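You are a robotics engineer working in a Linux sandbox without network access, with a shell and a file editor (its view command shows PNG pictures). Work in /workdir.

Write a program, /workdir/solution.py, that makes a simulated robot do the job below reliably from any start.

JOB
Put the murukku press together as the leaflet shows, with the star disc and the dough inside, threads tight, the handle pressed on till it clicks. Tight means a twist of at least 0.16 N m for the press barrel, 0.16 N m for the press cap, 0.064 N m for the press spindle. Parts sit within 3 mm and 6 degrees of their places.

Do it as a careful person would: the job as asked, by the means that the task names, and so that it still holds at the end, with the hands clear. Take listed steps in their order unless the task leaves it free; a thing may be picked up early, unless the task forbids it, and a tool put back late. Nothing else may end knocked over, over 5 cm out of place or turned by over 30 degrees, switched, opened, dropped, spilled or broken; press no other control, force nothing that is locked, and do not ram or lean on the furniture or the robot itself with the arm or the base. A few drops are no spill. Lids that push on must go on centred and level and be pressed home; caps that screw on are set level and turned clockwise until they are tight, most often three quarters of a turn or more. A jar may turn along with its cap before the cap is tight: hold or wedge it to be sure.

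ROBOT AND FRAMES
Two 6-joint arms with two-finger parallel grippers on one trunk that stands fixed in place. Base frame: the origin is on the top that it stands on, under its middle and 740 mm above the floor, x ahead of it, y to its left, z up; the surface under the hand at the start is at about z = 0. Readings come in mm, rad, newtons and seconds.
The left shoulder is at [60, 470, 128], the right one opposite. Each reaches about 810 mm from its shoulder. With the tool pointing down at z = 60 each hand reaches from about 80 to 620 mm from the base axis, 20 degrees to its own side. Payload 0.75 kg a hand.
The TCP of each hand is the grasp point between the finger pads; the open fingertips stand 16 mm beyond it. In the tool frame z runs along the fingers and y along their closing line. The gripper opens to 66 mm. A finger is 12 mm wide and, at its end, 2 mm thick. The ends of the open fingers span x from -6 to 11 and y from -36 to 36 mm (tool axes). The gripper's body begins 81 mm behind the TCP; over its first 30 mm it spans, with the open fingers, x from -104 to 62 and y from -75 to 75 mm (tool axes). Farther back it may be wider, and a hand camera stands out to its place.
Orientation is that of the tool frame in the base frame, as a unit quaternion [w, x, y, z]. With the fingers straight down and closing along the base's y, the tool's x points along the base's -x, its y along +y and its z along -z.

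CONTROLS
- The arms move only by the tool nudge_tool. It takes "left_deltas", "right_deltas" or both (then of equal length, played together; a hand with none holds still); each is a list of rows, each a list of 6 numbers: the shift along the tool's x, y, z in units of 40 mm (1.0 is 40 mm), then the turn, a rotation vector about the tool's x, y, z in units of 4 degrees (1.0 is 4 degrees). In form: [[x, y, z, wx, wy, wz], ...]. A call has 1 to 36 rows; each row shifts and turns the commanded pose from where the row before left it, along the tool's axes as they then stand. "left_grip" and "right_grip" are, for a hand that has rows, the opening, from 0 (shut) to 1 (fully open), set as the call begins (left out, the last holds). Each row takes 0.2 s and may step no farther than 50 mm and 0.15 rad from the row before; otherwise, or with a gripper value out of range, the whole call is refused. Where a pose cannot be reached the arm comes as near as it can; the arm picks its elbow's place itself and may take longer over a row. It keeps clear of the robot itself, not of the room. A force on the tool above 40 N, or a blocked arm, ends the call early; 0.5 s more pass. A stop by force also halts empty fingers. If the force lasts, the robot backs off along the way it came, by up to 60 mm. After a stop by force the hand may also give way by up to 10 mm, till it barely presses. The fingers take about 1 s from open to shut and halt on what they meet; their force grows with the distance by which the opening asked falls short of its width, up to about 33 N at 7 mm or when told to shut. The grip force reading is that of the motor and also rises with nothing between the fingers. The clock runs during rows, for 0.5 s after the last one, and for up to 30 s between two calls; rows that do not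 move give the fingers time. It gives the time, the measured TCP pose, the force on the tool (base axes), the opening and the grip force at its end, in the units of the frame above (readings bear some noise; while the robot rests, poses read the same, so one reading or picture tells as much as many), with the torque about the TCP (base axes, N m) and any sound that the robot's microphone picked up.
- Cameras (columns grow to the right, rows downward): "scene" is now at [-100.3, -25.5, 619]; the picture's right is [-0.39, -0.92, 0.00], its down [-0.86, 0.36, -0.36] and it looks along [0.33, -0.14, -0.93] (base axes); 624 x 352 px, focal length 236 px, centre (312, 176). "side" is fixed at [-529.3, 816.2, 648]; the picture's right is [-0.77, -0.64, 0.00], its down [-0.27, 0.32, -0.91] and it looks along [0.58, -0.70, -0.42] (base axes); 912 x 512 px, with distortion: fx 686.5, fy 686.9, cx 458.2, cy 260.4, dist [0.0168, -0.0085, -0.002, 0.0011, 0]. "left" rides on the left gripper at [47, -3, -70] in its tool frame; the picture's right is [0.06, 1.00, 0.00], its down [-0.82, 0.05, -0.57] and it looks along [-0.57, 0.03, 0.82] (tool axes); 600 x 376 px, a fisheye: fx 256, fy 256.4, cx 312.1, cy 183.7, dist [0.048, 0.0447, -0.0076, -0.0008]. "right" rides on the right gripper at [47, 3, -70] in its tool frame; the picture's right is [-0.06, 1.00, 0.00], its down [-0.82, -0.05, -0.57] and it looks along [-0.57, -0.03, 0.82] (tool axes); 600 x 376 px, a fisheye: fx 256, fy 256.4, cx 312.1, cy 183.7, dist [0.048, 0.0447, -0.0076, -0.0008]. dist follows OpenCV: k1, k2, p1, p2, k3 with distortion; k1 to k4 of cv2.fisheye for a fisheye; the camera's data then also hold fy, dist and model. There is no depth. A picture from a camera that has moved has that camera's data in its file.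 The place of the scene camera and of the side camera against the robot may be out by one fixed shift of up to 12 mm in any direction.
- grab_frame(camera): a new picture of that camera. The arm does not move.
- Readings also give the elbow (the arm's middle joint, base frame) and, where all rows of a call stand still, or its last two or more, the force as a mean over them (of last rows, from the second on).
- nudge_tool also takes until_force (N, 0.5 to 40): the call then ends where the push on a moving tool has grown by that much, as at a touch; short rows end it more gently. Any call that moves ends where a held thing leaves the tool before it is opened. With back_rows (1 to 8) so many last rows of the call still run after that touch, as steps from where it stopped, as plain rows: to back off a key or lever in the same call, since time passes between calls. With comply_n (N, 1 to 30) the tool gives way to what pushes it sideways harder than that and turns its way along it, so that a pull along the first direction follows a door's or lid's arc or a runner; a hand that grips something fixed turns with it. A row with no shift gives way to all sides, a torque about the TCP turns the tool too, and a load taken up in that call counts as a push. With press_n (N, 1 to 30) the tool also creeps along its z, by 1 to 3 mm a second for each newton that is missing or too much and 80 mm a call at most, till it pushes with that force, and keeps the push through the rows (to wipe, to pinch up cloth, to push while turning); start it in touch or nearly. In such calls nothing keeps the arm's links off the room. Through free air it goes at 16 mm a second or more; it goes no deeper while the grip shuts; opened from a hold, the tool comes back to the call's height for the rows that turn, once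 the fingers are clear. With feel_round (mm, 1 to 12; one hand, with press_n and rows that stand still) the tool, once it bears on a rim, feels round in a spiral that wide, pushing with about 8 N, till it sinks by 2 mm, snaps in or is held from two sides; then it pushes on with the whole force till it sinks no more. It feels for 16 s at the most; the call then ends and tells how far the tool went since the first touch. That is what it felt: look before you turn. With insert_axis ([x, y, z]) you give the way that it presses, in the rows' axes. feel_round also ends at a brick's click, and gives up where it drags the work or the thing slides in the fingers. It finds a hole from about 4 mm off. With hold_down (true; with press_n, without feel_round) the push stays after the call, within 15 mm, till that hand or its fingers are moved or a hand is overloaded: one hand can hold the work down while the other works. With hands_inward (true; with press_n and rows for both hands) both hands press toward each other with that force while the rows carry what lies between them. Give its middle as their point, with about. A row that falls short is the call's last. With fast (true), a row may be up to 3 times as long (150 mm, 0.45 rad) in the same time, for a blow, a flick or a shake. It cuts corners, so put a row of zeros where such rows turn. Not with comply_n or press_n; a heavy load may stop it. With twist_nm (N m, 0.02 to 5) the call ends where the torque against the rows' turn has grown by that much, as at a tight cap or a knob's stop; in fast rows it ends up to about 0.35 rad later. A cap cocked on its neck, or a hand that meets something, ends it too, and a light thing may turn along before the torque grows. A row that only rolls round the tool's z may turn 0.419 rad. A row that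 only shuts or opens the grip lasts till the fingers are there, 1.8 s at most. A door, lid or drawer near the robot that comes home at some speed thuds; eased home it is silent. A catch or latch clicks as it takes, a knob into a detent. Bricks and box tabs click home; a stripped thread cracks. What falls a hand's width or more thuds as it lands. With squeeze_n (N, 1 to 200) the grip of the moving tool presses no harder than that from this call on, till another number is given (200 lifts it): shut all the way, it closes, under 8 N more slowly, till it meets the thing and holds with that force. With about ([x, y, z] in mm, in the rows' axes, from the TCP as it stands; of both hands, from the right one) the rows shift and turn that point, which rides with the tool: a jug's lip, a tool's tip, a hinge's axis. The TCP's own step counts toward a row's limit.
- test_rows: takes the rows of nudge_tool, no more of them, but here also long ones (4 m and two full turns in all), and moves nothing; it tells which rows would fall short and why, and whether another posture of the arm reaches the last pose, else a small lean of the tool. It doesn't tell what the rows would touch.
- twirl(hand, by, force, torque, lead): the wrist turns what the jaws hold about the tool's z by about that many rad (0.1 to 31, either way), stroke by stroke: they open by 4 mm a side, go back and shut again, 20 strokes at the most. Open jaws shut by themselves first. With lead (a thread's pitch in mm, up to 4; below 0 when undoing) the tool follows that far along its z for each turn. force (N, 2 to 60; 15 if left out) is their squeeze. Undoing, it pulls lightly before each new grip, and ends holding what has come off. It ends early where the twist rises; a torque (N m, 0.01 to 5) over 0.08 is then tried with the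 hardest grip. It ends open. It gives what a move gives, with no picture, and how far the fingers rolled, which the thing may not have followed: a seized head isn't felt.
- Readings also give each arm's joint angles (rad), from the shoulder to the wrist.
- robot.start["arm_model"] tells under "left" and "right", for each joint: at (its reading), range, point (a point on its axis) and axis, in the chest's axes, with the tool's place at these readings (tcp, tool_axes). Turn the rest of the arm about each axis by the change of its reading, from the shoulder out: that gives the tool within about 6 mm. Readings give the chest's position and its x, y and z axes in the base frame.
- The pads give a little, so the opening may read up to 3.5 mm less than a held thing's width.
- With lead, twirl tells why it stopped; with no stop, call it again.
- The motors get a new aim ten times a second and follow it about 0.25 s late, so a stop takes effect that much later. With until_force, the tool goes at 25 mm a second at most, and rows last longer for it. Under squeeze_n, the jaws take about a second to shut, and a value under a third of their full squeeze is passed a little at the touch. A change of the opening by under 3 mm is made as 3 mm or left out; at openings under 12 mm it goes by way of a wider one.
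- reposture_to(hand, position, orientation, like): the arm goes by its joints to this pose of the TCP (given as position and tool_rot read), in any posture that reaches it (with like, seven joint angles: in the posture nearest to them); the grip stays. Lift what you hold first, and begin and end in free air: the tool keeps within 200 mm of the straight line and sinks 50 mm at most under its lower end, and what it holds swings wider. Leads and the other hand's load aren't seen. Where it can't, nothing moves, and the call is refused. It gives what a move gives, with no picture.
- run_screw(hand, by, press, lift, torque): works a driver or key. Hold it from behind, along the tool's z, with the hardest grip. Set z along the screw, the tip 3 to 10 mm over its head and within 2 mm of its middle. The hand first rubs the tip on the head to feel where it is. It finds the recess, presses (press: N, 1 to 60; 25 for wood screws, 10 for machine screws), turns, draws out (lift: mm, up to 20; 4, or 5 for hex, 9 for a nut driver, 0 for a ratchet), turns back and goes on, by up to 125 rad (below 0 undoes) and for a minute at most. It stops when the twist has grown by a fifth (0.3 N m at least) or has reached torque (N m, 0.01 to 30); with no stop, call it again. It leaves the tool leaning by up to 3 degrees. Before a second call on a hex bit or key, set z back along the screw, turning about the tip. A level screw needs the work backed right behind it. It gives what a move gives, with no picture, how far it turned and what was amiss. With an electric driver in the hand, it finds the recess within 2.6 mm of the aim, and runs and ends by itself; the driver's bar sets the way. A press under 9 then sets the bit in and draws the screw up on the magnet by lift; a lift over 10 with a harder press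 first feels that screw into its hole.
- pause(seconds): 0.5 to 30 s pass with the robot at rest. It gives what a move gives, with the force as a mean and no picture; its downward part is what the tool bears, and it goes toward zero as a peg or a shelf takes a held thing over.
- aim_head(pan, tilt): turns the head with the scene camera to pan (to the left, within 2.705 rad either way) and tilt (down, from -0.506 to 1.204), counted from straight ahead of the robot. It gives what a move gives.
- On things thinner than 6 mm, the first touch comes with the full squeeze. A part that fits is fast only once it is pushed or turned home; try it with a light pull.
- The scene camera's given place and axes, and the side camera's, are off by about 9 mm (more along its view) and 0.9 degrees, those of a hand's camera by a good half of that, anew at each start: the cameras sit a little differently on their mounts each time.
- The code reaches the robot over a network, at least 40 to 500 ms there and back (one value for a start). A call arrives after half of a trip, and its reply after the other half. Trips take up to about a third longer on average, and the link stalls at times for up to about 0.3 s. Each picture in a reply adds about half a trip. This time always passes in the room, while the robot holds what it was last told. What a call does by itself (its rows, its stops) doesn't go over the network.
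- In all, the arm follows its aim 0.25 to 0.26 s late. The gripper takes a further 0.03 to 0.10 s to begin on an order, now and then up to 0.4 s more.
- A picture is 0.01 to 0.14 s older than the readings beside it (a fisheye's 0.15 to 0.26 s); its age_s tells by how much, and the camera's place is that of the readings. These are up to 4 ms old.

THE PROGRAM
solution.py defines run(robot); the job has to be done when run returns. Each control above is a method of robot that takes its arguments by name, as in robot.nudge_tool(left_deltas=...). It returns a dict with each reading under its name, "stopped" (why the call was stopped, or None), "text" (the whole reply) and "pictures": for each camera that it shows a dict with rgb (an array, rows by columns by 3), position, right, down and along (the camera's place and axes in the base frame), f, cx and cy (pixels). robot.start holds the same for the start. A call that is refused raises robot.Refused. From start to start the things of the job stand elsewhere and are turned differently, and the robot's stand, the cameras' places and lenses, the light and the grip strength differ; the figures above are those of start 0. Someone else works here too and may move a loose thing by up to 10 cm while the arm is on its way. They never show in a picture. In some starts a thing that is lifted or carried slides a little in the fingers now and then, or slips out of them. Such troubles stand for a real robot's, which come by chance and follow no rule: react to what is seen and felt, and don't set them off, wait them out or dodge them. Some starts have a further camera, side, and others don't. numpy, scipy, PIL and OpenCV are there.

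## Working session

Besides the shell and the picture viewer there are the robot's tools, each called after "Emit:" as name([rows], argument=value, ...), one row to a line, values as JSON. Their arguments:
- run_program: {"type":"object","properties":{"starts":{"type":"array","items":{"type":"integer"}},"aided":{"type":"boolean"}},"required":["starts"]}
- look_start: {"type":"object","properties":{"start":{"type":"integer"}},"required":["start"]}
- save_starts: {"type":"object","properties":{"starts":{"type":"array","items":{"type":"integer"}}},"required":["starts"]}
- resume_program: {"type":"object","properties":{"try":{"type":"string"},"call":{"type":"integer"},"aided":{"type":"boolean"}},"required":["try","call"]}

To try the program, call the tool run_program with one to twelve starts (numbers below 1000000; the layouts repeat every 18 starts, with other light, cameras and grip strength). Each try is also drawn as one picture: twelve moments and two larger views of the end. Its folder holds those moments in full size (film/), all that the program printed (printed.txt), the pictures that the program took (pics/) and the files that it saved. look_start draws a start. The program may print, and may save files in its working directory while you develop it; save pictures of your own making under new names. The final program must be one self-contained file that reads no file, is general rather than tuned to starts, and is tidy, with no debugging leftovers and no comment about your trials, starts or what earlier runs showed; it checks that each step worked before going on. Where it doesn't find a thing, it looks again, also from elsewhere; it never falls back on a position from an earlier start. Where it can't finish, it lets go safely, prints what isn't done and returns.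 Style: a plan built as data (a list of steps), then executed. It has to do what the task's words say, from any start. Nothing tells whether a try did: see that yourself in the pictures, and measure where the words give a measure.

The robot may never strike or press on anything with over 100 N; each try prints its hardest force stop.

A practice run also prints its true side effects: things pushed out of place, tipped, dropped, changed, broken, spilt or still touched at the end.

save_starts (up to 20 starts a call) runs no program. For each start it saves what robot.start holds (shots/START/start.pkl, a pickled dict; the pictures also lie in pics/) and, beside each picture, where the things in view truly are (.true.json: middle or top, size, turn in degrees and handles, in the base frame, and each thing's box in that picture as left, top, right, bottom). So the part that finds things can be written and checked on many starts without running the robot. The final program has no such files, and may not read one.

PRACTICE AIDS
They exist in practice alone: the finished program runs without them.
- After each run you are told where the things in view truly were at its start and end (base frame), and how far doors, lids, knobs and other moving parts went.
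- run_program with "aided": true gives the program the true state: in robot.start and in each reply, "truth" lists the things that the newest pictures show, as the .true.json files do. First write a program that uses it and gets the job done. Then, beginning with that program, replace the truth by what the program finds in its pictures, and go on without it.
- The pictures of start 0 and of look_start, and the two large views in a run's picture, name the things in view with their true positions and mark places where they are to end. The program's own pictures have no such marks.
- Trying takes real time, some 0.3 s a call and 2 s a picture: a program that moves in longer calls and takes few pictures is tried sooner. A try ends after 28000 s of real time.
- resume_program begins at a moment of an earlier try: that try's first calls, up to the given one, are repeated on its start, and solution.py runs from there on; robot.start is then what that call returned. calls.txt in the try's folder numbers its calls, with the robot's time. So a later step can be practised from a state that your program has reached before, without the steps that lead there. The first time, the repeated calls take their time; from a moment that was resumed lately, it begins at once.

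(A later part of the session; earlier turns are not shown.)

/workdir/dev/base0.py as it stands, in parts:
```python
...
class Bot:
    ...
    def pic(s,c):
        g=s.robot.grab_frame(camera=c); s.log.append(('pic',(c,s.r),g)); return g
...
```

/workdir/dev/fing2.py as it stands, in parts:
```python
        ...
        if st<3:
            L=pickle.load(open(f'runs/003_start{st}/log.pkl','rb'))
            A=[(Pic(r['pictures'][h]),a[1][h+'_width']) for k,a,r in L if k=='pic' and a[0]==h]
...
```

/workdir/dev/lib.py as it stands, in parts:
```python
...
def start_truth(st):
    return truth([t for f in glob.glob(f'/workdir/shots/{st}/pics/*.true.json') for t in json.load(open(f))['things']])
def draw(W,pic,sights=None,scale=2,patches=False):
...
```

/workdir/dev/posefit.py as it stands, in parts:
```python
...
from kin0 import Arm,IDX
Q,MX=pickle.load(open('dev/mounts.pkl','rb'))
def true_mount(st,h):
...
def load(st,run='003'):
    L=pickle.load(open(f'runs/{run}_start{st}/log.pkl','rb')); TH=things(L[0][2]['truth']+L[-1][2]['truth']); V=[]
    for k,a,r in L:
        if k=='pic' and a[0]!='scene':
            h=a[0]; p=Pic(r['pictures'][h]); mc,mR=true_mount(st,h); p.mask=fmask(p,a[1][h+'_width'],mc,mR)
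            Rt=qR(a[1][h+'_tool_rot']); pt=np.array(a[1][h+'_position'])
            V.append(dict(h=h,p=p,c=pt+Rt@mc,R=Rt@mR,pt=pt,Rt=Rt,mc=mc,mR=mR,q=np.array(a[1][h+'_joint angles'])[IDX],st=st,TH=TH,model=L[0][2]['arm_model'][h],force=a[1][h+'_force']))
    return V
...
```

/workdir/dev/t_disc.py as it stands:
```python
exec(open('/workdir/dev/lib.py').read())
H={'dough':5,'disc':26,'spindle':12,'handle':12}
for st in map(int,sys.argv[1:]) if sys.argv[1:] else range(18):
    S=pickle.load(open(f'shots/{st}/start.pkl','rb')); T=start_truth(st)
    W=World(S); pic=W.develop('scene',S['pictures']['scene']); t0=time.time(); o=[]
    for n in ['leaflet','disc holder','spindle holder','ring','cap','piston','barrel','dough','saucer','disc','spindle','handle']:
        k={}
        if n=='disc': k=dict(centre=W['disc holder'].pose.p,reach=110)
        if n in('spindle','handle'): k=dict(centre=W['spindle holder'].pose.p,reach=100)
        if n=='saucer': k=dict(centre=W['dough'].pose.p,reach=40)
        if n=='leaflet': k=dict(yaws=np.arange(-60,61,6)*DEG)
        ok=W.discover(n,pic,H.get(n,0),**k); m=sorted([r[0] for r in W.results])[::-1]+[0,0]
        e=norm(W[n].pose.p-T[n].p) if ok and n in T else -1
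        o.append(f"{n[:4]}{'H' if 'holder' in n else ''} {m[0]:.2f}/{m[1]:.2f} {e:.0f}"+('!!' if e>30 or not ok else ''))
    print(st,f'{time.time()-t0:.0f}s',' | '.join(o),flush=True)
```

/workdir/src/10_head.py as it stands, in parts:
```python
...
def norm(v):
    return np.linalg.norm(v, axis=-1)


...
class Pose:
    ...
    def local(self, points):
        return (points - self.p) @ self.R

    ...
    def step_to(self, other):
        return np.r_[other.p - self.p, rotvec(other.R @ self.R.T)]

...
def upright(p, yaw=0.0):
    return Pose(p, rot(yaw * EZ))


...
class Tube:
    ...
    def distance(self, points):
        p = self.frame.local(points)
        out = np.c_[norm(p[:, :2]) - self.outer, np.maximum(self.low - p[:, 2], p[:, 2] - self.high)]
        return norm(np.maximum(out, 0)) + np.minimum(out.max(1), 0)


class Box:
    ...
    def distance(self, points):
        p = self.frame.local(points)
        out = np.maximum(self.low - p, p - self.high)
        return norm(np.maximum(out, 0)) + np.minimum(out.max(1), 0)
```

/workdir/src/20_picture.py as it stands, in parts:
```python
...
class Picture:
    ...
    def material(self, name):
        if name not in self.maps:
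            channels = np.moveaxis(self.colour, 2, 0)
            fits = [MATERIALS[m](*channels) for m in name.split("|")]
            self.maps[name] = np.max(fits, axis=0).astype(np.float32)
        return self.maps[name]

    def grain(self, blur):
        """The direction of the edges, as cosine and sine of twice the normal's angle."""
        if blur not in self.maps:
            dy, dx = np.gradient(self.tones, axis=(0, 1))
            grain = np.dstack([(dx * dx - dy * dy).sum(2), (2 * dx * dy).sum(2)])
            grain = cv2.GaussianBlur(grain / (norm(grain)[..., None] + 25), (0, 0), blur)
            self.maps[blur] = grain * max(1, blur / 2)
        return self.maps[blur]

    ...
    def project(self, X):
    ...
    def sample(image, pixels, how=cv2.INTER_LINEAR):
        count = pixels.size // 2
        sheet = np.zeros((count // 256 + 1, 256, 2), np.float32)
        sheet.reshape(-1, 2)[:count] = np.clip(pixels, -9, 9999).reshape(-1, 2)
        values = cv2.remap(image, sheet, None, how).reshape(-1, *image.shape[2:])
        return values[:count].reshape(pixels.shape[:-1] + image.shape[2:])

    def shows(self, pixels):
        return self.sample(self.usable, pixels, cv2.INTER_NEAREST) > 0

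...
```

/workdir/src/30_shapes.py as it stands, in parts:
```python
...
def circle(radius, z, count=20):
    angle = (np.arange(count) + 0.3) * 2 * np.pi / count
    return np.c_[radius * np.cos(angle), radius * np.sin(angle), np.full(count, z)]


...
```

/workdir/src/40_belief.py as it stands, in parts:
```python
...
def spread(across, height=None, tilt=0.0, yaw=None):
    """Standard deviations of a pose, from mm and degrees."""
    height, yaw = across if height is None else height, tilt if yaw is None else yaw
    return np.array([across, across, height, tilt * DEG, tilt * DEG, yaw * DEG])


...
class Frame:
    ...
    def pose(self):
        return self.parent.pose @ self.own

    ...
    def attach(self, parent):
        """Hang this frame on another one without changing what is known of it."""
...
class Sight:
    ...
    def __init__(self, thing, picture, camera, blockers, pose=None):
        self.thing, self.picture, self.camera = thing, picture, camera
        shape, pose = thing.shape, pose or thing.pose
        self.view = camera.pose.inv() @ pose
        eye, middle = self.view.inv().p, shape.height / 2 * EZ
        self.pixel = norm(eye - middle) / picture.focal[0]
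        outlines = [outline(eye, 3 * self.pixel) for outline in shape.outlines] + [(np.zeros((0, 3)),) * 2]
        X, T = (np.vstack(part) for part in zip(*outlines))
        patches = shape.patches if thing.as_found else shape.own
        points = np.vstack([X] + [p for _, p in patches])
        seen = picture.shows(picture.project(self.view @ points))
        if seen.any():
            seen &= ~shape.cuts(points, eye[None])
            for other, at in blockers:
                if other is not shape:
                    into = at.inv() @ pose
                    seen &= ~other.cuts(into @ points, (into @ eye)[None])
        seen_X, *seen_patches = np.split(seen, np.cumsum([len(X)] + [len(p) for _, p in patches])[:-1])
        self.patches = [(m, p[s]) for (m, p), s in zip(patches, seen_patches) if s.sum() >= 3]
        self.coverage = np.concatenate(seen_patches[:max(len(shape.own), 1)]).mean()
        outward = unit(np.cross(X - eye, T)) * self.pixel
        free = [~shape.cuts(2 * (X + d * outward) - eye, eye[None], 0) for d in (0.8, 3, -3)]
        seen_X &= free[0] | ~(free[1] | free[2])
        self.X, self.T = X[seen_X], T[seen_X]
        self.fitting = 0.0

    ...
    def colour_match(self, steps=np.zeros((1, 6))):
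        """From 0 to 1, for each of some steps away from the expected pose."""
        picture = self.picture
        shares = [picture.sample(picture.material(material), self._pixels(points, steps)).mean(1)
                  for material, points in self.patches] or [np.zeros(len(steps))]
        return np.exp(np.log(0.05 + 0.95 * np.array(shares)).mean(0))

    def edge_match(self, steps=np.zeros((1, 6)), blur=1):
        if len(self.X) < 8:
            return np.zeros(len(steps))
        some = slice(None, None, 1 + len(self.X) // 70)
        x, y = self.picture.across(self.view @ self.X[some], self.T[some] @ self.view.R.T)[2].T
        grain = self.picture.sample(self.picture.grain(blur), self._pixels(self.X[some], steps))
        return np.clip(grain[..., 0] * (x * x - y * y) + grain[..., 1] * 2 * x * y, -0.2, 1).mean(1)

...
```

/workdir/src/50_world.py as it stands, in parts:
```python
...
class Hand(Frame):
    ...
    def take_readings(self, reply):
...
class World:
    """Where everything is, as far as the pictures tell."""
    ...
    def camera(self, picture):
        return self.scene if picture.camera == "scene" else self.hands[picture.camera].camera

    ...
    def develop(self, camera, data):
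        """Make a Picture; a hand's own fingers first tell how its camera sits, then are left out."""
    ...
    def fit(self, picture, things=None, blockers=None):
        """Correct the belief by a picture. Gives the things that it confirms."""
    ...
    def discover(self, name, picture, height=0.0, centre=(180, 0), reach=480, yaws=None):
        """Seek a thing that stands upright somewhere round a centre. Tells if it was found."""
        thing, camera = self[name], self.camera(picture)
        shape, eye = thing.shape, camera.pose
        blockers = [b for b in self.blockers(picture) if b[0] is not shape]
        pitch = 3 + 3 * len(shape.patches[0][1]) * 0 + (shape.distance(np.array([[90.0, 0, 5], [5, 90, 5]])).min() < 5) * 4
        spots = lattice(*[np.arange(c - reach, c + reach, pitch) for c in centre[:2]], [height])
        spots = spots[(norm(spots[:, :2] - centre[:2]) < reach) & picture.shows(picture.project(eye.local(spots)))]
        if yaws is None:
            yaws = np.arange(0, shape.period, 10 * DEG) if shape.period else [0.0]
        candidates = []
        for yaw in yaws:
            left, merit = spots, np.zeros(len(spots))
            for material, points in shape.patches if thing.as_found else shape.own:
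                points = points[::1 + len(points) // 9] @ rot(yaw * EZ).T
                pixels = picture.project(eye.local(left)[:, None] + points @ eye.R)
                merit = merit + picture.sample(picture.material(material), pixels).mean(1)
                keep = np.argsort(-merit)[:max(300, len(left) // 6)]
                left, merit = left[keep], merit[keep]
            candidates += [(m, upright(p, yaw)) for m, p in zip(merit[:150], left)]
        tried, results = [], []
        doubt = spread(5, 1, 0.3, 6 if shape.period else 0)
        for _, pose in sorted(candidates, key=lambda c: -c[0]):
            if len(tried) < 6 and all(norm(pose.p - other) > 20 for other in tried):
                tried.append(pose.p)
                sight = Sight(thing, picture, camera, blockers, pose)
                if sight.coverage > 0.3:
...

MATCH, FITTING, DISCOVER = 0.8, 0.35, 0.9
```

```bash
cd /workdir && python3 - <<'E'
s=open('src/50_world.py').read()
s=s.replace('''        pitch = 3 + 3 * len(shape.patches[0][1]) * 0 + (shape.distance(np.array([[90.0, 0, 5], [5, 90, 5]])).min() < 5) * 4
''','''        pitch = 7 if norm(shape.patches[0][1]).max() > 80 else 3
''')
s=s.replace('''        if yaws is None:
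''','''        for other, at in blockers:
            spots = spots[other.distance(at.local(spots + 3 * EZ)) > -1] if height == 0 else spots
        if yaws is None:
''')
s=s.replace('''                merit = merit + picture.sample(picture.material(material), pixels).mean(1)
                keep = np.argsort(-merit)[:max(300, len(left) // 6)]
''','''                merit = merit + picture.sample(picture.material(material), pixels).mean(1)
                keep = np.argsort(-merit)[:max(300, (merit > merit.max(initial=0) - 0.5).sum())]
''')
open('src/50_world.py','w').write(s)
E
export OMP_NUM_THREADS=1; python3 dev/t_disc.py
```

```text
0 3s leaf 1.00/1.00 28 | discH 1.90/0.91 16 | spinH 1.78/0.91 6 | ring 1.59/1.00 13 | cap 1.74/1.74 12 | pist 1.69/1.68 12 | barr 1.54/0.90 15 | doug 1.61/1.61 16 | sauc 1.80/1.78 15 | disc 1.74/1.74 16 | spin 1.21/0.73 10 | hand 1.33/1.33 11
1 2s leaf 1.00/1.00 24 | discH 1.86/1.70 13 | spinH 1.85/1.85 17 | ring 1.61/1.00 15 | cap 1.72/1.71 17 | pist 1.75/1.74 15 | barr 1.53/0.97 18 | doug 1.59/1.57 19 | sauc 1.84/1.81 17 | disc 1.71/1.71 12 | spin 1.25/0.87 18 | hand 1.52/1.51 24
2 3s leaf 1.00/1.00 18 | discH 1.91/1.75 1 | spinH 1.85/1.84 10 | ring 1.65/1.03 5 | cap 1.69/1.69 7 | pist 1.76/1.75 6 | barr 1.58/0.00 5 | doug 1.61/1.60 4 | sauc 1.84/1.81 6 | disc 1.86/1.86 0 | spin 1.31/0.89 8 | hand 1.61/1.61 9
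3 3s leaf 1.00/1.00 44!! | discH 1.86/1.46 -1 | spinH 1.82/1.80 16 | ring 1.60/0.96 15 | cap 1.74/1.74 15 | pist 1.74/1.73 14 | barr 1.47/0.92 19 | doug 1.55/1.54 23 | sauc 1.84/1.81 21 | disc 1.80/1.80 13 | spin 1.22/0.89 20 | hand 1.53/1.52 21
4 3s leaf 1.00/1.00 18 | discH 1.89/1.53 5 | spinH 1.83/0.94 6 | ring 1.37/0.88 5 | cap 1.67/1.67 9 | pist 1.71/1.71 6 | barr 1.48/0.00 3 | doug 1.59/1.59 1 | sauc 1.82/1.80 1 | disc 1.67/1.66 4 | spin 1.24/1.24 7 | hand 1.33/1.32 10
5 3s leaf 1.00/1.00 21 | discH 1.38/1.09 -1 | spinH 1.61/1.61 473!! | ring 1.40/0.89 3 | cap 1.69/1.69 6 | pist 1.70/1.70 3 | barr 1.48/0.96 7 | doug 1.60/1.59 14 | sauc 1.80/1.79 13 | disc 1.54/1.13 519!! | spin 0.81/0.81 -1!! | hand 0.92/0.67 459!!
6 2s leaf 1.00/1.00 17 | discH 1.89/1.48 6 | spinH 1.81/1.81 8 | ring 1.55/0.91 4 | cap 1.68/1.68 9 | pist 1.70/1.70 7 | barr 1.47/1.45 4 | doug 1.55/1.55 4 | sauc 1.81/1.81 6 | disc 1.73/1.73 5 | spin 1.23/1.20 6 | hand 1.42/1.41 10
7 3s leaf 1.00/1.00 26 | discH 1.88/1.88 -1 | spinH 1.81/1.81 9 | ring 1.68/1.66 9 | cap 1.75/1.75 11 | pist 1.75/1.75 10 | barr 1.59/1.59 9 | doug 1.63/1.62 10 | sauc 1.82/1.77 8 | disc 1.84/1.84 10 | spin 1.27/0.84 11 | hand 1.59/1.58 11
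8 3s leaf 1.00/0.98 33!! | discH 1.88/0.87 10 | spinH 1.81/0.91 13 | ring 1.49/0.90 11 | cap 1.67/1.67 10 | pist 1.72/1.72 8 | barr 1.49/0.97 11 | doug 1.60/1.60 13 | sauc 1.82/1.80 12 | disc 1.71/1.71 10 | spin 0.90/0.89 -1!! | hand 1.48/1.44 14
9 3s leaf 1.00/1.00 21 | discH 1.93/1.91 2 | spinH 1.86/1.85 9 | ring 1.57/0.95 4 | cap 1.68/1.68 7 | pist 1.77/1.77 6 | barr 1.58/0.96 4 | doug 1.61/1.61 4 | sauc 1.84/1.83 4 | disc 1.73/1.73 1 | spin 1.19/0.84 5 | hand 1.57/1.56 7
10 3s leaf 1.00/1.00 -1 | discH 1.00/0.79 -1 | spinH 1.61/1.57 374!! | ring 1.54/1.52 8 | cap 1.79/1.79 18 | pist 1.75/1.74 11 | barr 1.51/0.94 10 | doug 1.55/1.55 17 | sauc 1.77/1.72 14 | disc 0.62/0.58 -1!! | spin 0.90/0.90 -1!! | hand 0.80/0.79 -1!!
11 3s leaf 1.00/1.00 5 | discH 1.90/0.93 19 | spinH 1.80/0.93 15 | ring 1.46/0.96 17 | cap 1.70/1.69 16 | pist 1.71/1.71 16 | barr 1.42/1.18 18 | doug 1.57/1.53 18 | sauc 1.81/1.79 18 | disc 1.66/1.65 18 | spin 1.15/1.12 15 | hand 1.43/1.43 16
12 3s leaf 1.00/1.00 27 | discH 1.89/1.78 7 | spinH 1.83/1.82 14 | ring 1.57/0.92 8 | cap 1.71/1.71 16 | pist 1.77/1.76 12 | barr 1.48/1.04 4 | doug 1.59/1.57 3 | sauc 1.82/1.82 2 | disc 1.69/1.69 6 | spin 1.27/0.86 13 | hand 1.50/1.46 17
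13 3s leaf 1.00/1.00 17 | discH 1.87/1.75 -1 | spinH 1.79/1.79 3 | ring 1.56/0.91 6 | cap 1.78/1.77 6 | pist 1.71/1.70 6 | barr 1.51/0.91 8 | doug 1.61/1.60 7 | sauc 1.78/1.78 6 | disc 1.78/1.78 9 | spin 1.25/0.79 5 | hand 1.53/1.51 6
14 3s leaf 1.00/1.00 33!! | discH 1.89/1.50 10 | spinH 1.81/1.81 14 | ring 1.59/0.92 14 | cap 1.72/1.72 14 | pist 1.76/1.75 15 | barr 1.48/1.48 14 | doug 1.57/1.56 16 | sauc 1.83/1.78 15 | disc 1.75/1.74 10 | spin 1.28/0.81 15 | hand 1.51/1.50 17
15 3s leaf 1.00/1.00 10 | discH 1.89/1.89 -1 | spinH 1.83/1.82 -1 | ring 1.60/0.95 8 | cap 1.74/1.74 10 | pist 1.72/1.72 9 | barr 1.55/1.54 8 | doug 1.62/1.61 8 | sauc 1.77/1.76 9 | disc 1.78/1.78 8 | spin 1.26/1.26 7 | hand 1.53/1.53 7
16 3s leaf 1.00/1.00 28 | discH 1.89/1.78 9 | spinH 1.75/1.67 16 | ring 1.51/0.96 13 | cap 1.70/1.70 15 | pist 1.73/1.72 13 | barr 1.46/0.82 10 | doug 1.58/1.58 9 | sauc 1.80/1.79 8 | disc 1.73/1.73 8 | spin 1.28/0.75 18 | hand 1.40/1.35 20
17 3s leaf 1.00/1.00 18 | discH 1.93/0.88 -1 | spinH 1.85/0.93 2 | ring 1.40/0.96 3 | cap 1.69/1.68 1 | pist 1.66/1.66 3 | barr 1.55/1.00 5 | doug 1.58/1.57 9 | sauc 1.75/1.72 7 | disc 1.76/1.76 4 | spin 1.27/0.86 4 | hand 1.51/1.48 5
```

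```bash
cd /workdir && cat > dev/t1.py <<'E'
exec(open('/workdir/dev/lib.py').read())
ims=[]
for st in (5,10):
    S=pickle.load(open(f'shots/{st}/start.pkl','rb')); W=World(S); pic=W.develop('scene',S['pictures']['scene'])
    W.discover('disc holder',pic); print([(round(m,2),p.p,round(p.yaw/DEG)) for m,p in W.results])
    im=pic.rgb[...,::-1].copy()
    for m,p in W.results: cv2.circle(im,tuple(pic.project(W.scene.pose.local(p.p)).astype(int)),3,(0,255,0),-1)
    ims.append(np.hstack([im,(255*np.dstack([pic.material('table'),pic.material('wood'),pic.material('yellow')])).astype(np.uint8)]))
cv2.imwrite('v/a.png',np.vstack(ims))
E
python3 dev/t1.py
```

```text
[(np.float64(1.38), array([ 214.71, -192.59,   -0.46]), 91), (np.float64(1.09), array([ 213.45, -160.47,    0.41]), 91), (np.float64(0.95), array([-124.16, -262.79,   -0.28]), 90), (np.float64(0.92), array([-125., -242.,    0.]), 90), (np.float64(0.86), array([-89.94, 109.66,  -0.5 ]), 0), (np.float64(0.55), array([-93.35, 147.75,  -0.44]), 17)]
[(np.float64(0.77), array([-112.21, -268.46,    0.12]), 90), (np.float64(0.67), array([-112.29, -234.59,    0.08]), 90), (np.float64(0.67), array([-112.59, -213.71,    0.17]), 90), (np.float64(0.82), array([-113.  , -194.86,    0.42]), 89), (np.float64(1.0), array([ 197.15, -157.02,    0.95]), 71), (np.float64(0.65), array([-41.35, 165.64,   0.35]), 15)]
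```

View /workdir/v/a.png

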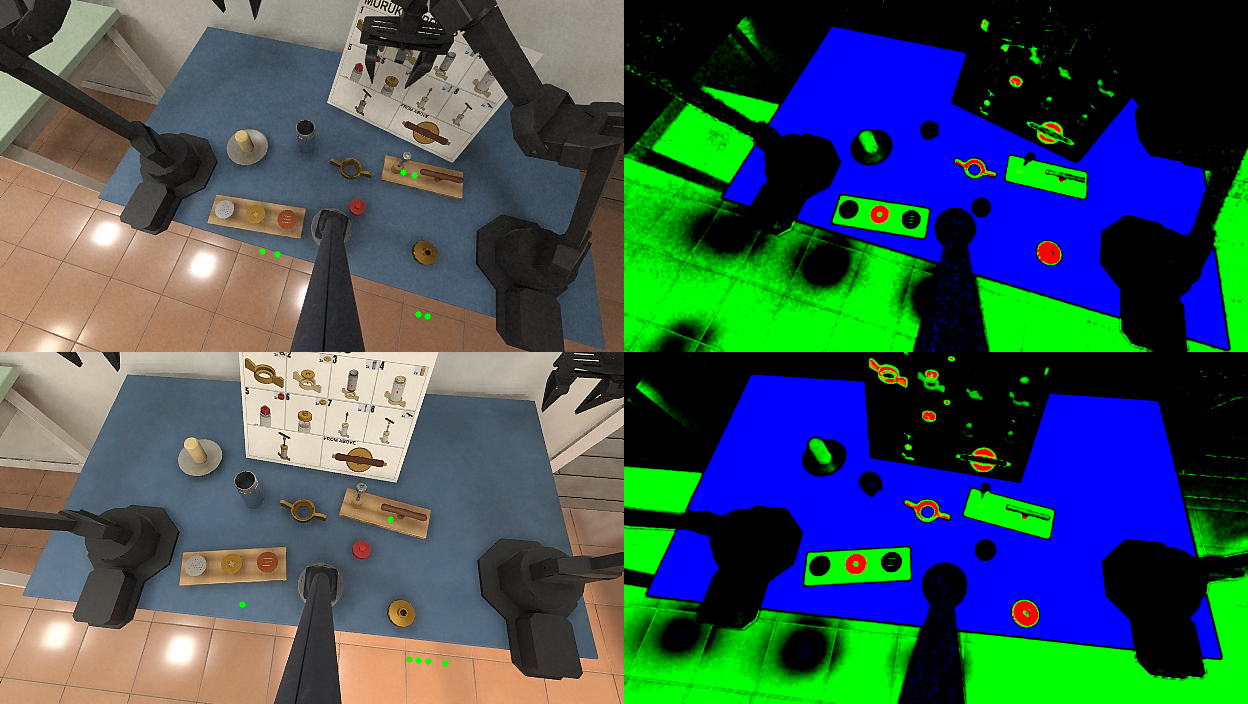

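```bash
cd /workdir && python3 - <<'E'
s=open('src/20_picture.py').read()
s=s.replace('''    def grain(self, blur):''','''    def over_table(self, pixels):
        top = cv2.morphologyEx((self.material("table") > 0.7).astype(np.uint8), cv2.MORPH_OPEN, np.ones((7, 7)))
        if top.any():
            cv2.fillConvexPoly(top, cv2.convexHull(cv2.findNonZero(top)), 1)
        return self.sample(top & self.usable, pixels, cv2.INTER_NEAREST) > 0

    def grain(self, blur):''')
open('src/20_picture.py','w').write(s)
s=open('src/50_world.py').read()
s=s.replace("picture.shows(picture.project(eye.local(spots)))]","picture.over_table(picture.project(eye.local(spots)))]")
s=s.replace("pitch = 7 if","pitch = 6 if")
s=s.replace("10 * DEG) if shape.period","7.5 * DEG) if shape.period")
s=s.replace('''merit = merit + picture.sample(picture.material(material), pixels).mean(1)
                keep = np.argsort(-merit)[:max(300, (merit > merit.max(initial=0) - 0.5).sum())]''','''merit = merit + np.log(0.1 + picture.sample(picture.material(material), pixels).mean(1))
                keep = np.argsort(-merit)[:max(300, (merit > merit.max(initial=-9) - 0.9).sum())]''')
open('src/50_world.py','w').write(s)
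E
export OMP_NUM_THREADS=1; python3 dev/t_disc.py
```

```text
0 3s leaf 1.00/1.00 31!! | discH 1.90/1.77 17 | spinH 1.78/1.76 7 | ring 1.59/0.99 13 | cap 1.74/1.74 12 | pist 1.69/1.68 12 | barr 1.54/0.94 15 | doug 1.61/1.61 16 | sauc 1.80/1.78 15 | disc 1.74/1.74 16 | spin 1.21/0.73 8 | hand 1.33/1.33 10
1 3s leaf 1.00/1.00 26 | discH 1.90/1.74 14 | spinH 1.85/1.84 18 | ring 1.64/0.95 15 | cap 1.72/1.71 17 | pist 1.75/1.74 15 | barr 1.53/0.96 17 | doug 1.59/1.02 19 | sauc 1.84/1.81 17 | disc 1.71/1.71 12 | spin 1.26/0.90 18 | hand 1.53/1.53 22
2 3s leaf 1.00/1.00 21 | discH 1.92/1.92 1 | spinH 1.86/1.85 9 | ring 1.65/1.60 5 | cap 1.69/1.69 7 | pist 1.76/1.75 6 | barr 1.58/0.00 4 | doug 1.61/1.60 5 | sauc 1.83/1.81 6 | disc 1.87/1.86 1 | spin 1.31/1.28 7 | hand 1.64/1.64 9
3 3s leaf 1.00/1.00 32!! | discH 1.87/1.49 -1 | spinH 1.81/1.76 17 | ring 1.60/1.01 15 | cap 1.74/1.74 15 | pist 1.74/1.73 14 | barr 1.47/0.90 19 | doug 1.55/1.54 23 | sauc 1.84/1.81 21 | disc 1.81/1.80 13 | spin 1.22/1.20 20 | hand 1.51/1.50 24
4 3s leaf 1.00/1.00 18 | discH 1.88/1.83 4 | spinH 1.83/1.82 5 | ring 1.38/0.91 5 | cap 1.67/1.67 9 | pist 1.71/1.71 6 | barr 1.48/1.48 4 | doug 1.59/1.59 1 | sauc 1.82/1.80 1 | disc 1.67/1.67 4 | spin 1.24/0.74 8 | hand 1.32/1.30 10
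5 3s leaf 1.00/1.00 23 | discH 1.82/1.76 -1 | spinH 1.80/1.80 4 | ring 1.41/0.90 3 | cap 1.69/1.69 6 | pist 1.70/1.70 3 | barr 1.48/1.47 7 | doug 1.60/1.59 14 | sauc 1.80/1.79 13 | disc 1.76/1.76 8 | spin 1.22/1.21 7 | hand 1.49/1.47 7
6 3s leaf 1.00/1.00 14 | discH 1.90/1.84 7 | spinH 1.81/1.80 8 | ring 1.55/0.88 5 | cap 1.68/1.68 9 | pist 1.70/1.70 7 | barr 1.48/1.47 4 | doug 1.55/1.55 4 | sauc 1.81/1.81 6 | disc 1.73/1.73 5 | spin 1.24/1.21 7 | hand 1.42/1.40 11
7 3s leaf 1.00/1.00 31!! | discH 1.90/1.83 -1 | spinH 1.81/1.81 10 | ring 1.67/0.91 9 | cap 1.75/1.75 11 | pist 1.76/1.75 10 | barr 1.59/1.00 9 | doug 1.63/1.62 10 | sauc 1.82/1.77 8 | disc 1.84/1.84 10 | spin 1.27/0.84 10 | hand 1.59/1.58 11
8 3s leaf 1.00/1.00 34!! | discH 1.88/1.81 10 | spinH 1.83/1.83 13 | ring 1.50/0.90 11 | cap 1.67/1.67 10 | pist 1.72/1.72 8 | barr 1.49/1.49 11 | doug 1.60/1.60 13 | sauc 1.82/1.80 12 | disc 1.71/1.71 10 | spin 0.91/0.65 15 | hand 1.48/1.47 17
9 3s leaf 1.00/1.00 19 | discH 1.92/1.90 3 | spinH 1.86/1.84 9 | ring 1.57/0.91 5 | cap 1.68/1.68 7 | pist 1.77/1.77 6 | barr 1.57/1.57 4 | doug 1.61/1.61 4 | sauc 1.84/1.83 4 | disc 1.73/1.73 1 | spin 1.19/1.19 6 | hand 1.57/1.56 6
10 3s leaf 1.00/1.00 -1 | discH 1.65/1.63 -1 | spinH 1.79/1.78 11 | ring 1.55/1.53 8 | cap 1.79/1.79 18 | pist 1.75/1.74 11 | barr 1.51/1.51 9 | doug 1.55/1.55 17 | sauc 1.77/1.72 14 | disc 1.73/1.72 15 | spin 1.20/0.85 7 | hand 1.56/1.54 9
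11 3s leaf 1.00/1.00 19 | discH 1.90/1.72 19 | spinH 1.81/1.71 15 | ring 1.46/0.98 17 | cap 1.70/1.69 16 | pist 1.71/1.71 16 | barr 1.43/1.08 18 | doug 1.57/1.55 18 | sauc 1.81/1.79 18 | disc 1.66/1.66 18 | spin 1.16/0.82 14 | hand 1.42/1.40 16
12 3s leaf 1.00/1.00 26 | discH 1.90/1.81 8 | spinH 1.82/1.82 12 | ring 1.57/1.57 8 | cap 1.71/1.71 16 | pist 1.76/1.76 12 | barr 1.48/1.48 4 | doug 1.59/1.58 3 | sauc 1.82/1.82 2 | disc 1.69/1.69 6 | spin 1.26/0.85 13 | hand 1.49/1.46 17
13 3s leaf 1.00/1.00 23 | discH 1.89/1.88 -1 | spinH 1.80/1.79 4 | ring 1.57/0.91 6 | cap 1.78/1.77 6 | pist 1.71/1.70 6 | barr 1.51/1.51 8 | doug 1.61/1.60 7 | sauc 1.78/1.78 6 | disc 1.78/1.78 9 | spin 1.26/1.25 6 | hand 1.53/1.52 6
14 3s leaf 1.00/1.00 31!! | discH 1.89/1.78 10 | spinH 1.82/1.81 14 | ring 1.58/0.90 14 | cap 1.72/1.72 14 | pist 1.76/1.75 15 | barr 1.49/1.48 14 | doug 1.58/1.57 15 | sauc 1.82/1.81 13 | disc 1.75/1.74 11 | spin 1.28/0.81 15 | hand 1.50/1.50 17
15 3s leaf 1.00/1.00 11 | discH 1.89/1.53 -1 | spinH 1.83/1.82 -1 | ring 1.60/0.93 7 | cap 1.74/1.74 10 | pist 1.72/1.72 9 | barr 1.54/1.54 7 | doug 1.62/1.62 9 | sauc 1.80/1.77 10 | disc 1.78/1.78 9 | spin 1.26/0.79 7 | hand 1.54/1.50 10
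16 3s leaf 1.00/1.00 32!! | discH 1.88/1.87 8 | spinH 1.75/1.74 16 | ring 1.52/0.96 13 | cap 1.70/1.70 15 | pist 1.73/1.72 13 | barr 1.46/0.87 9 | doug 1.58/1.58 9 | sauc 1.80/1.79 8 | disc 1.73/1.73 7 | spin 1.28/0.82 16 | hand 1.36/1.36 21
17 3s leaf 1.00/1.00 16 | discH 1.89/1.75 -1 | spinH 1.85/1.85 2 | ring 1.40/0.90 3 | cap 1.69/1.68 1 | pist 1.66/1.66 3 | barr 1.56/1.55 6 | doug 1.59/1.58 8 | sauc 1.75/1.74 8 | disc 1.76/1.75 4 | spin 1.27/0.77 4 | hand 1.52/1.49 6
```

```bash
cd /workdir && python3 - <<'E'
s=open('src/50_world.py').read()
s=s.replace('''

MATCH, FITTING, DISCOVER = 0.8, 0.35, 0.9''','''
    def take_stock(self, picture):
        """Seek all things that have not been found yet."""
        for name in ("leaflet", "disc holder", "spindle holder", "ring", "cap", "piston", "barrel", "dough",
                     "saucer", "disc", "handle"):
            support, height = STANDS_ON.get(name, (None, 0))
            if self[name].base is None and (support is None or self[support].base):
                near = dict(centre=self[support].pose.p, reach=110) if support else {}
                self.discover(name, picture, height, **near)
        holder, handle = self["spindle holder"], self["handle"]
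        if self["spindle"].base is None and handle.base:
            if holder.pose.local(handle.pose.p)[0] < 0:
                holder.base = holder.base @ upright((0, 0, 0), np.pi)
            self["spindle"].put(Pose((-75, 0, 12)), spread(1.5, 0.5, 0.7, 0), holder)
            self["spindle"].attach(self.belief)


STANDS_ON = {"disc": ("disc holder", 26), "handle": ("spindle holder", 12), "dough": (None, 5)}
MATCH, FITTING, DISCOVER = 0.8, 0.35, 1.15''')
s=s.replace("np.arange(0, shape.period, 7.5 * DEG) if shape.period","np.arange(-90, 90, 7.5) * DEG if shape.period")
open('src/50_world.py','w').write(s)
E
cat > dev/t_replay.py <<'E'
exec(open('/workdir/dev/lib.py').read())
Q,MX=pickle.load(open('dev/mounts.pkl','rb'))
st=int(sys.argv[1]); show=list(map(int,sys.argv[2:]))
L=pickle.load(open(f'runs/003_start{st}/log.pkl','rb')); S=L[0][2]; T=start_truth(st)
W=World(S); pic=W.develop('scene',S['pictures']['scene']); W.take_stock(pic); W.fit(pic)
def errs(): return ' '.join(f"{n[:4]}{np.round(W[n].pose.p-T[n].p,0).astype(int)}" for n in ('ring','disc','barrel','dough','piston','cap','spindle','handle'))
print(errs(),'leaf',T['leaflet'].local(W['leaflet'].pose.p),(W['leaflet'].pose.yaw-T['leaflet'].yaw)/DEG)
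i=0; ims=[]
for k,a,r in L[1:]:
    if k!='pic':
        for h in W.hands.values(): h.take_readings(r)
        continue
    t0=time.time(); c=a[0]; pic=W.develop(c,r['pictures'][c]); before=W.camera(pic).pose; f=W.fit(pic); d=before.step_to(W.camera(pic).pose)
    if i<8 or 36<=i<44 or len(f)<len(W.expected): print(i,c,f'{time.time()-t0:.1f}s',d[:3].round(1),(d[3:]/DEG).round(1),' '.join(f'{s.thing.name[:4]}:{s.fitting:.2f},{s.colour_match()[0]:.1f},{s.edge_match()[0]:.1f}' for s in W.sights),'MISS',[t.name for t in W.expected if t not in f])
    if i in show: ims.append(draw(W,pic,scale=1.5))
    i+=1
print(errs())
for j,h in enumerate(W.hands.values()): print(h.side,h.links.offsets/DEG,h.links.shift,'mount',W.belief.x[h.camera.block][:3],MX[2*st+j][:3],h.camera_checked)
if ims: cv2.imwrite('v/a.png',np.vstack([np.hstack(ims[k:k+2]) for k in range(0,len(ims),2)]))
E
export OMP_NUM_THREADS=1; python3 dev/t_replay.py 0 1 2 37 38
```

```text
ring[-9 10  0] disc[-10  13   0] barr[-9 13  0] doug[-9 13  0] pist[-10   7   0] cap[-11   6   0] spin[-7  8  0] hand[-8  7  0] leaf [-28.78  12.78  -0.  ] -0.011914027765918468
0 scene 0.3s [ 0.3 -0.3 -0.5] [0. 0. 0.] disc:1.00,1.0,0.9 ring:1.00,0.8,0.7 spin:0.96,1.0,0.9 cap:0.74,0.9,0.7 barr:0.76,1.0,0.6 sauc:1.00,1.0,0.8 disc:1.00,1.0,0.7 pist:0.91,0.9,0.7 hand:0.96,0.7,0.6 spin:0.90,0.9,0.4 doug:0.90,0.9,0.7 MISS []
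1 left 0.2s [-8.5  4.1  4.9] [-2.6  4.6  0. ] spin:1.00,0.9,0.9 spin:0.61,0.9,0.4 hand:0.70,0.3,0.5 barr:0.52,0.9,0.7 MISS []
2 left 0.2s [ 1.3  1.1 -1.4] [-0.2 -0.  -0.3] ring:0.88,1.0,0.8 sauc:1.00,1.0,0.9 barr:0.74,1.0,0.8 doug:0.92,0.9,0.8 MISS []
3 left 0.3s [ 6.6  2.4 -0.7] [-0.1  0.6 -0.2] ring:0.87,0.9,0.8 cap:0.64,0.8,0.7 pist:1.00,0.8,0.8 spin:1.00,1.0,0.9 disc:0.93,1.0,0.9 hand:0.90,0.4,0.5 barr:0.63,1.0,0.6 disc:0.93,1.0,0.9 MISS []
4 left 0.3s [-0.1  1.2 -0.6] [ 0.   0.1 -0. ] barr:0.49,1.0,0.6 disc:0.66,1.0,0.9 ring:0.91,0.8,0.7 cap:0.70,0.7,0.7 pist:0.97,0.7,0.8 disc:0.98,0.4,0.9 sauc:1.00,1.0,0.9 spin:0.97,0.9,0.8 hand:0.87,0.2,0.5 MISS []
5 left 0.2s [0.1 0.4 0.2] [ 0.2  0.  -0.1] barr:0.44,1.0,0.6 sauc:1.00,1.0,0.9 doug:0.76,0.9,0.7 ring:0.86,0.9,0.7 MISS []
6 left 0.2s [-0.3  0.3 -1.4] [ 0.2  0.1 -0.1] disc:1.00,0.9,0.9 disc:0.96,1.0,0.9 barr:0.35,1.0,0.5 sauc:1.00,1.0,0.9 MISS []
7 left 0.3s [0.3 0.9 0.6] [-0.   0.1 -0.1] barr:0.51,1.0,0.6 ring:0.97,0.7,0.6 disc:0.95,0.8,0.9 spin:0.98,0.8,0.8 cap:0.68,0.7,0.6 pist:0.98,0.7,0.7 spin:0.70,0.8,0.2 hand:0.84,0.2,0.5 disc:0.87,1.0,0.9 MISS []
31 left 0.2s [-0.2 -0.1 -0.1] [-0.  0.  0.] barr:0.73,1.0,0.8 spin:0.99,0.9,0.9 spin:0.85,0.9,0.3 disc:0.82,1.0,0.9 ring:0.83,0.8,0.7 MISS ['handle']
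32 left 0.2s [ 0. -0.  0.] [0. 0. 0.] barr:0.69,1.0,0.9 spin:0.99,0.9,0.9 spin:0.80,0.9,0.3 disc:0.80,1.0,0.9 MISS ['handle']
33 left 0.2s [-0.   0.  -0.1] [-0.  0.  0.] barr:0.73,1.0,0.9 spin:0.78,0.9,0.3 spin:1.00,0.9,0.9 disc:0.80,1.0,0.9 MISS ['handle']
35 left 0.2s [-0. -0.  0.] [ 0. -0. -0.] barr:0.69,1.0,0.9 spin:0.99,0.9,0.9 ring:0.91,0.9,0.8 spin:0.81,0.8,0.4 disc:0.81,1.0,0.9 pist:0.96,0.8,0.7 MISS ['handle']
36 right 0.2s [-1.8  1.6 -1. ] [ 0.2  0.8 -2.9] spin:1.00,1.0,0.9 hand:0.99,0.7,0.7 spin:0.75,0.9,0.5 MISS []
37 right 0.2s [-0.6  0.4  2.4] [0.1 0.2 0.2] pist:0.77,1.0,0.9 spin:0.91,1.0,0.8 spin:0.87,0.9,0.5 ring:0.95,1.0,0.8 hand:1.00,0.7,0.7 MISS []
38 right 0.2s [ 0.5  0.5 -1. ] [0.1 0.6 0.1] disc:0.79,0.8,0.9 pist:0.95,0.9,0.8 barr:0.60,0.9,0.5 disc:0.95,0.9,0.8 ring:0.90,0.5,0.8 cap:1.00,1.0,0.8 MISS []
39 right 0.2s [-0.1  0.5  1.3] [-0.1  0.  -0. ] spin:1.00,1.0,0.9 spin:0.86,0.9,0.5 hand:0.99,0.7,0.6 ring:0.88,0.9,0.9 disc:0.95,1.0,0.9 MISS []
40 right 0.3s [-0.1 -0.1  0.2] [ 0.1 -0.2  0.1] ring:0.94,0.8,0.8 cap:0.90,1.0,0.8 disc:0.62,0.9,0.8 barr:0.91,0.6,0.5 pist:0.92,0.9,0.8 spin:0.87,1.0,0.5 disc:0.88,0.7,0.5 doug:0.94,0.6,0.7 sauc:0.95,0.7,0.7 MISS []
41 right 0.1s [ 0.1  0.  -0.1] [ 0.  -0.1  0. ] spin:0.98,0.9,0.9 hand:0.93,0.6,0.5 MISS []
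42 right 0.3s [-0.2 -0.4  0.3] [-0.  -0.  -0.2] ring:0.92,0.8,0.8 cap:0.84,1.0,0.8 barr:0.87,0.7,0.6 disc:0.76,0.9,0.8 spin:0.75,1.0,0.6 pist:0.92,1.0,0.8 disc:0.78,0.8,0.5 spin:1.00,1.0,0.9 MISS []
43 right 0.1s [ 0.2 -0.4  0.1] [-0.  -0.1 -0.1] pist:0.88,0.9,0.8 spin:1.00,1.0,0.9 ring:0.98,1.0,0.8 MISS []
58 right 0.3s [-0.2 -0.  -1.3] [ 0.1 -0.1 -0. ] ring:0.85,1.0,0.8 barr:0.82,0.7,0.6 doug:0.95,0.7,0.7 sauc:1.00,0.9,0.8 disc:0.98,1.0,0.5 MISS ['disc holder']
59 right 0.3s [-0.1 -0.1 -0.5] [ 0.1  0.  -0. ] ring:0.83,1.0,0.8 barr:0.82,0.7,0.6 doug:0.95,0.7,0.7 sauc:1.00,0.8,0.8 disc:0.99,0.9,0.5 MISS ['disc holder']
60 right 0.3s [ 0.  -0.1 -0.5] [ 0. -0. -0.] ring:0.86,1.0,0.9 barr:0.85,0.7,0.6 doug:0.96,0.7,0.7 sauc:1.00,0.9,0.8 disc:1.00,0.9,0.6 MISS ['disc holder']
61 right 0.3s [-0.1 -0.  -0.2] [ 0.1 -0.   0. ] ring:0.85,1.0,0.8 barr:0.86,0.7,0.6 doug:0.93,0.7,0.7 sauc:1.00,0.9,0.8 disc:0.99,0.9,0.6 MISS ['disc holder']
62 right 0.3s [-0.1 -0.2 -0.2] [0. 0. 0.] ring:0.87,0.9,0.8 barr:0.88,0.7,0.7 doug:0.95,0.7,0.7 sauc:1.00,0.9,0.8 disc:0.98,1.0,0.5 MISS ['disc holder']
65 right 0.3s [-0.  -0.1 -0.4] [ 0.1 -0.   0. ] ring:0.85,1.0,0.8 barr:0.86,0.7,0.6 doug:0.96,0.7,0.7 sauc:1.00,0.9,0.8 disc:0.98,1.0,0.5 MISS ['disc holder']
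70 right 0.2s [-0.  -0.  -0.1] [ 0. -0. -0.] ring:0.86,1.0,0.8 barr:0.87,0.7,0.6 doug:0.95,0.7,0.7 sauc:1.00,0.9,0.8 MISS ['disc holder']
ring[-1  1  0] disc[0 1 0] barr[ 0  2 -1] doug[0 1 0] pist[-1  0  0] cap[-2  0  0] spin[ 0 -1 -1] hand[-1 -1  0]
left [-1.56 -0.37  0.18  5.06 -0.79 -1.55] [-1.66  5.38  0.54] mount [-0.87 -1.18 -7.05] [-1.04 -1.92 -7.19] True
right [-0.41  0.27 -0.21  1.15  0.07  2.13] [-2.4  -0.4   0.28] mount [-0.98 -2.45 -2.77] [-1.68 -2.78 -3.36] True
```

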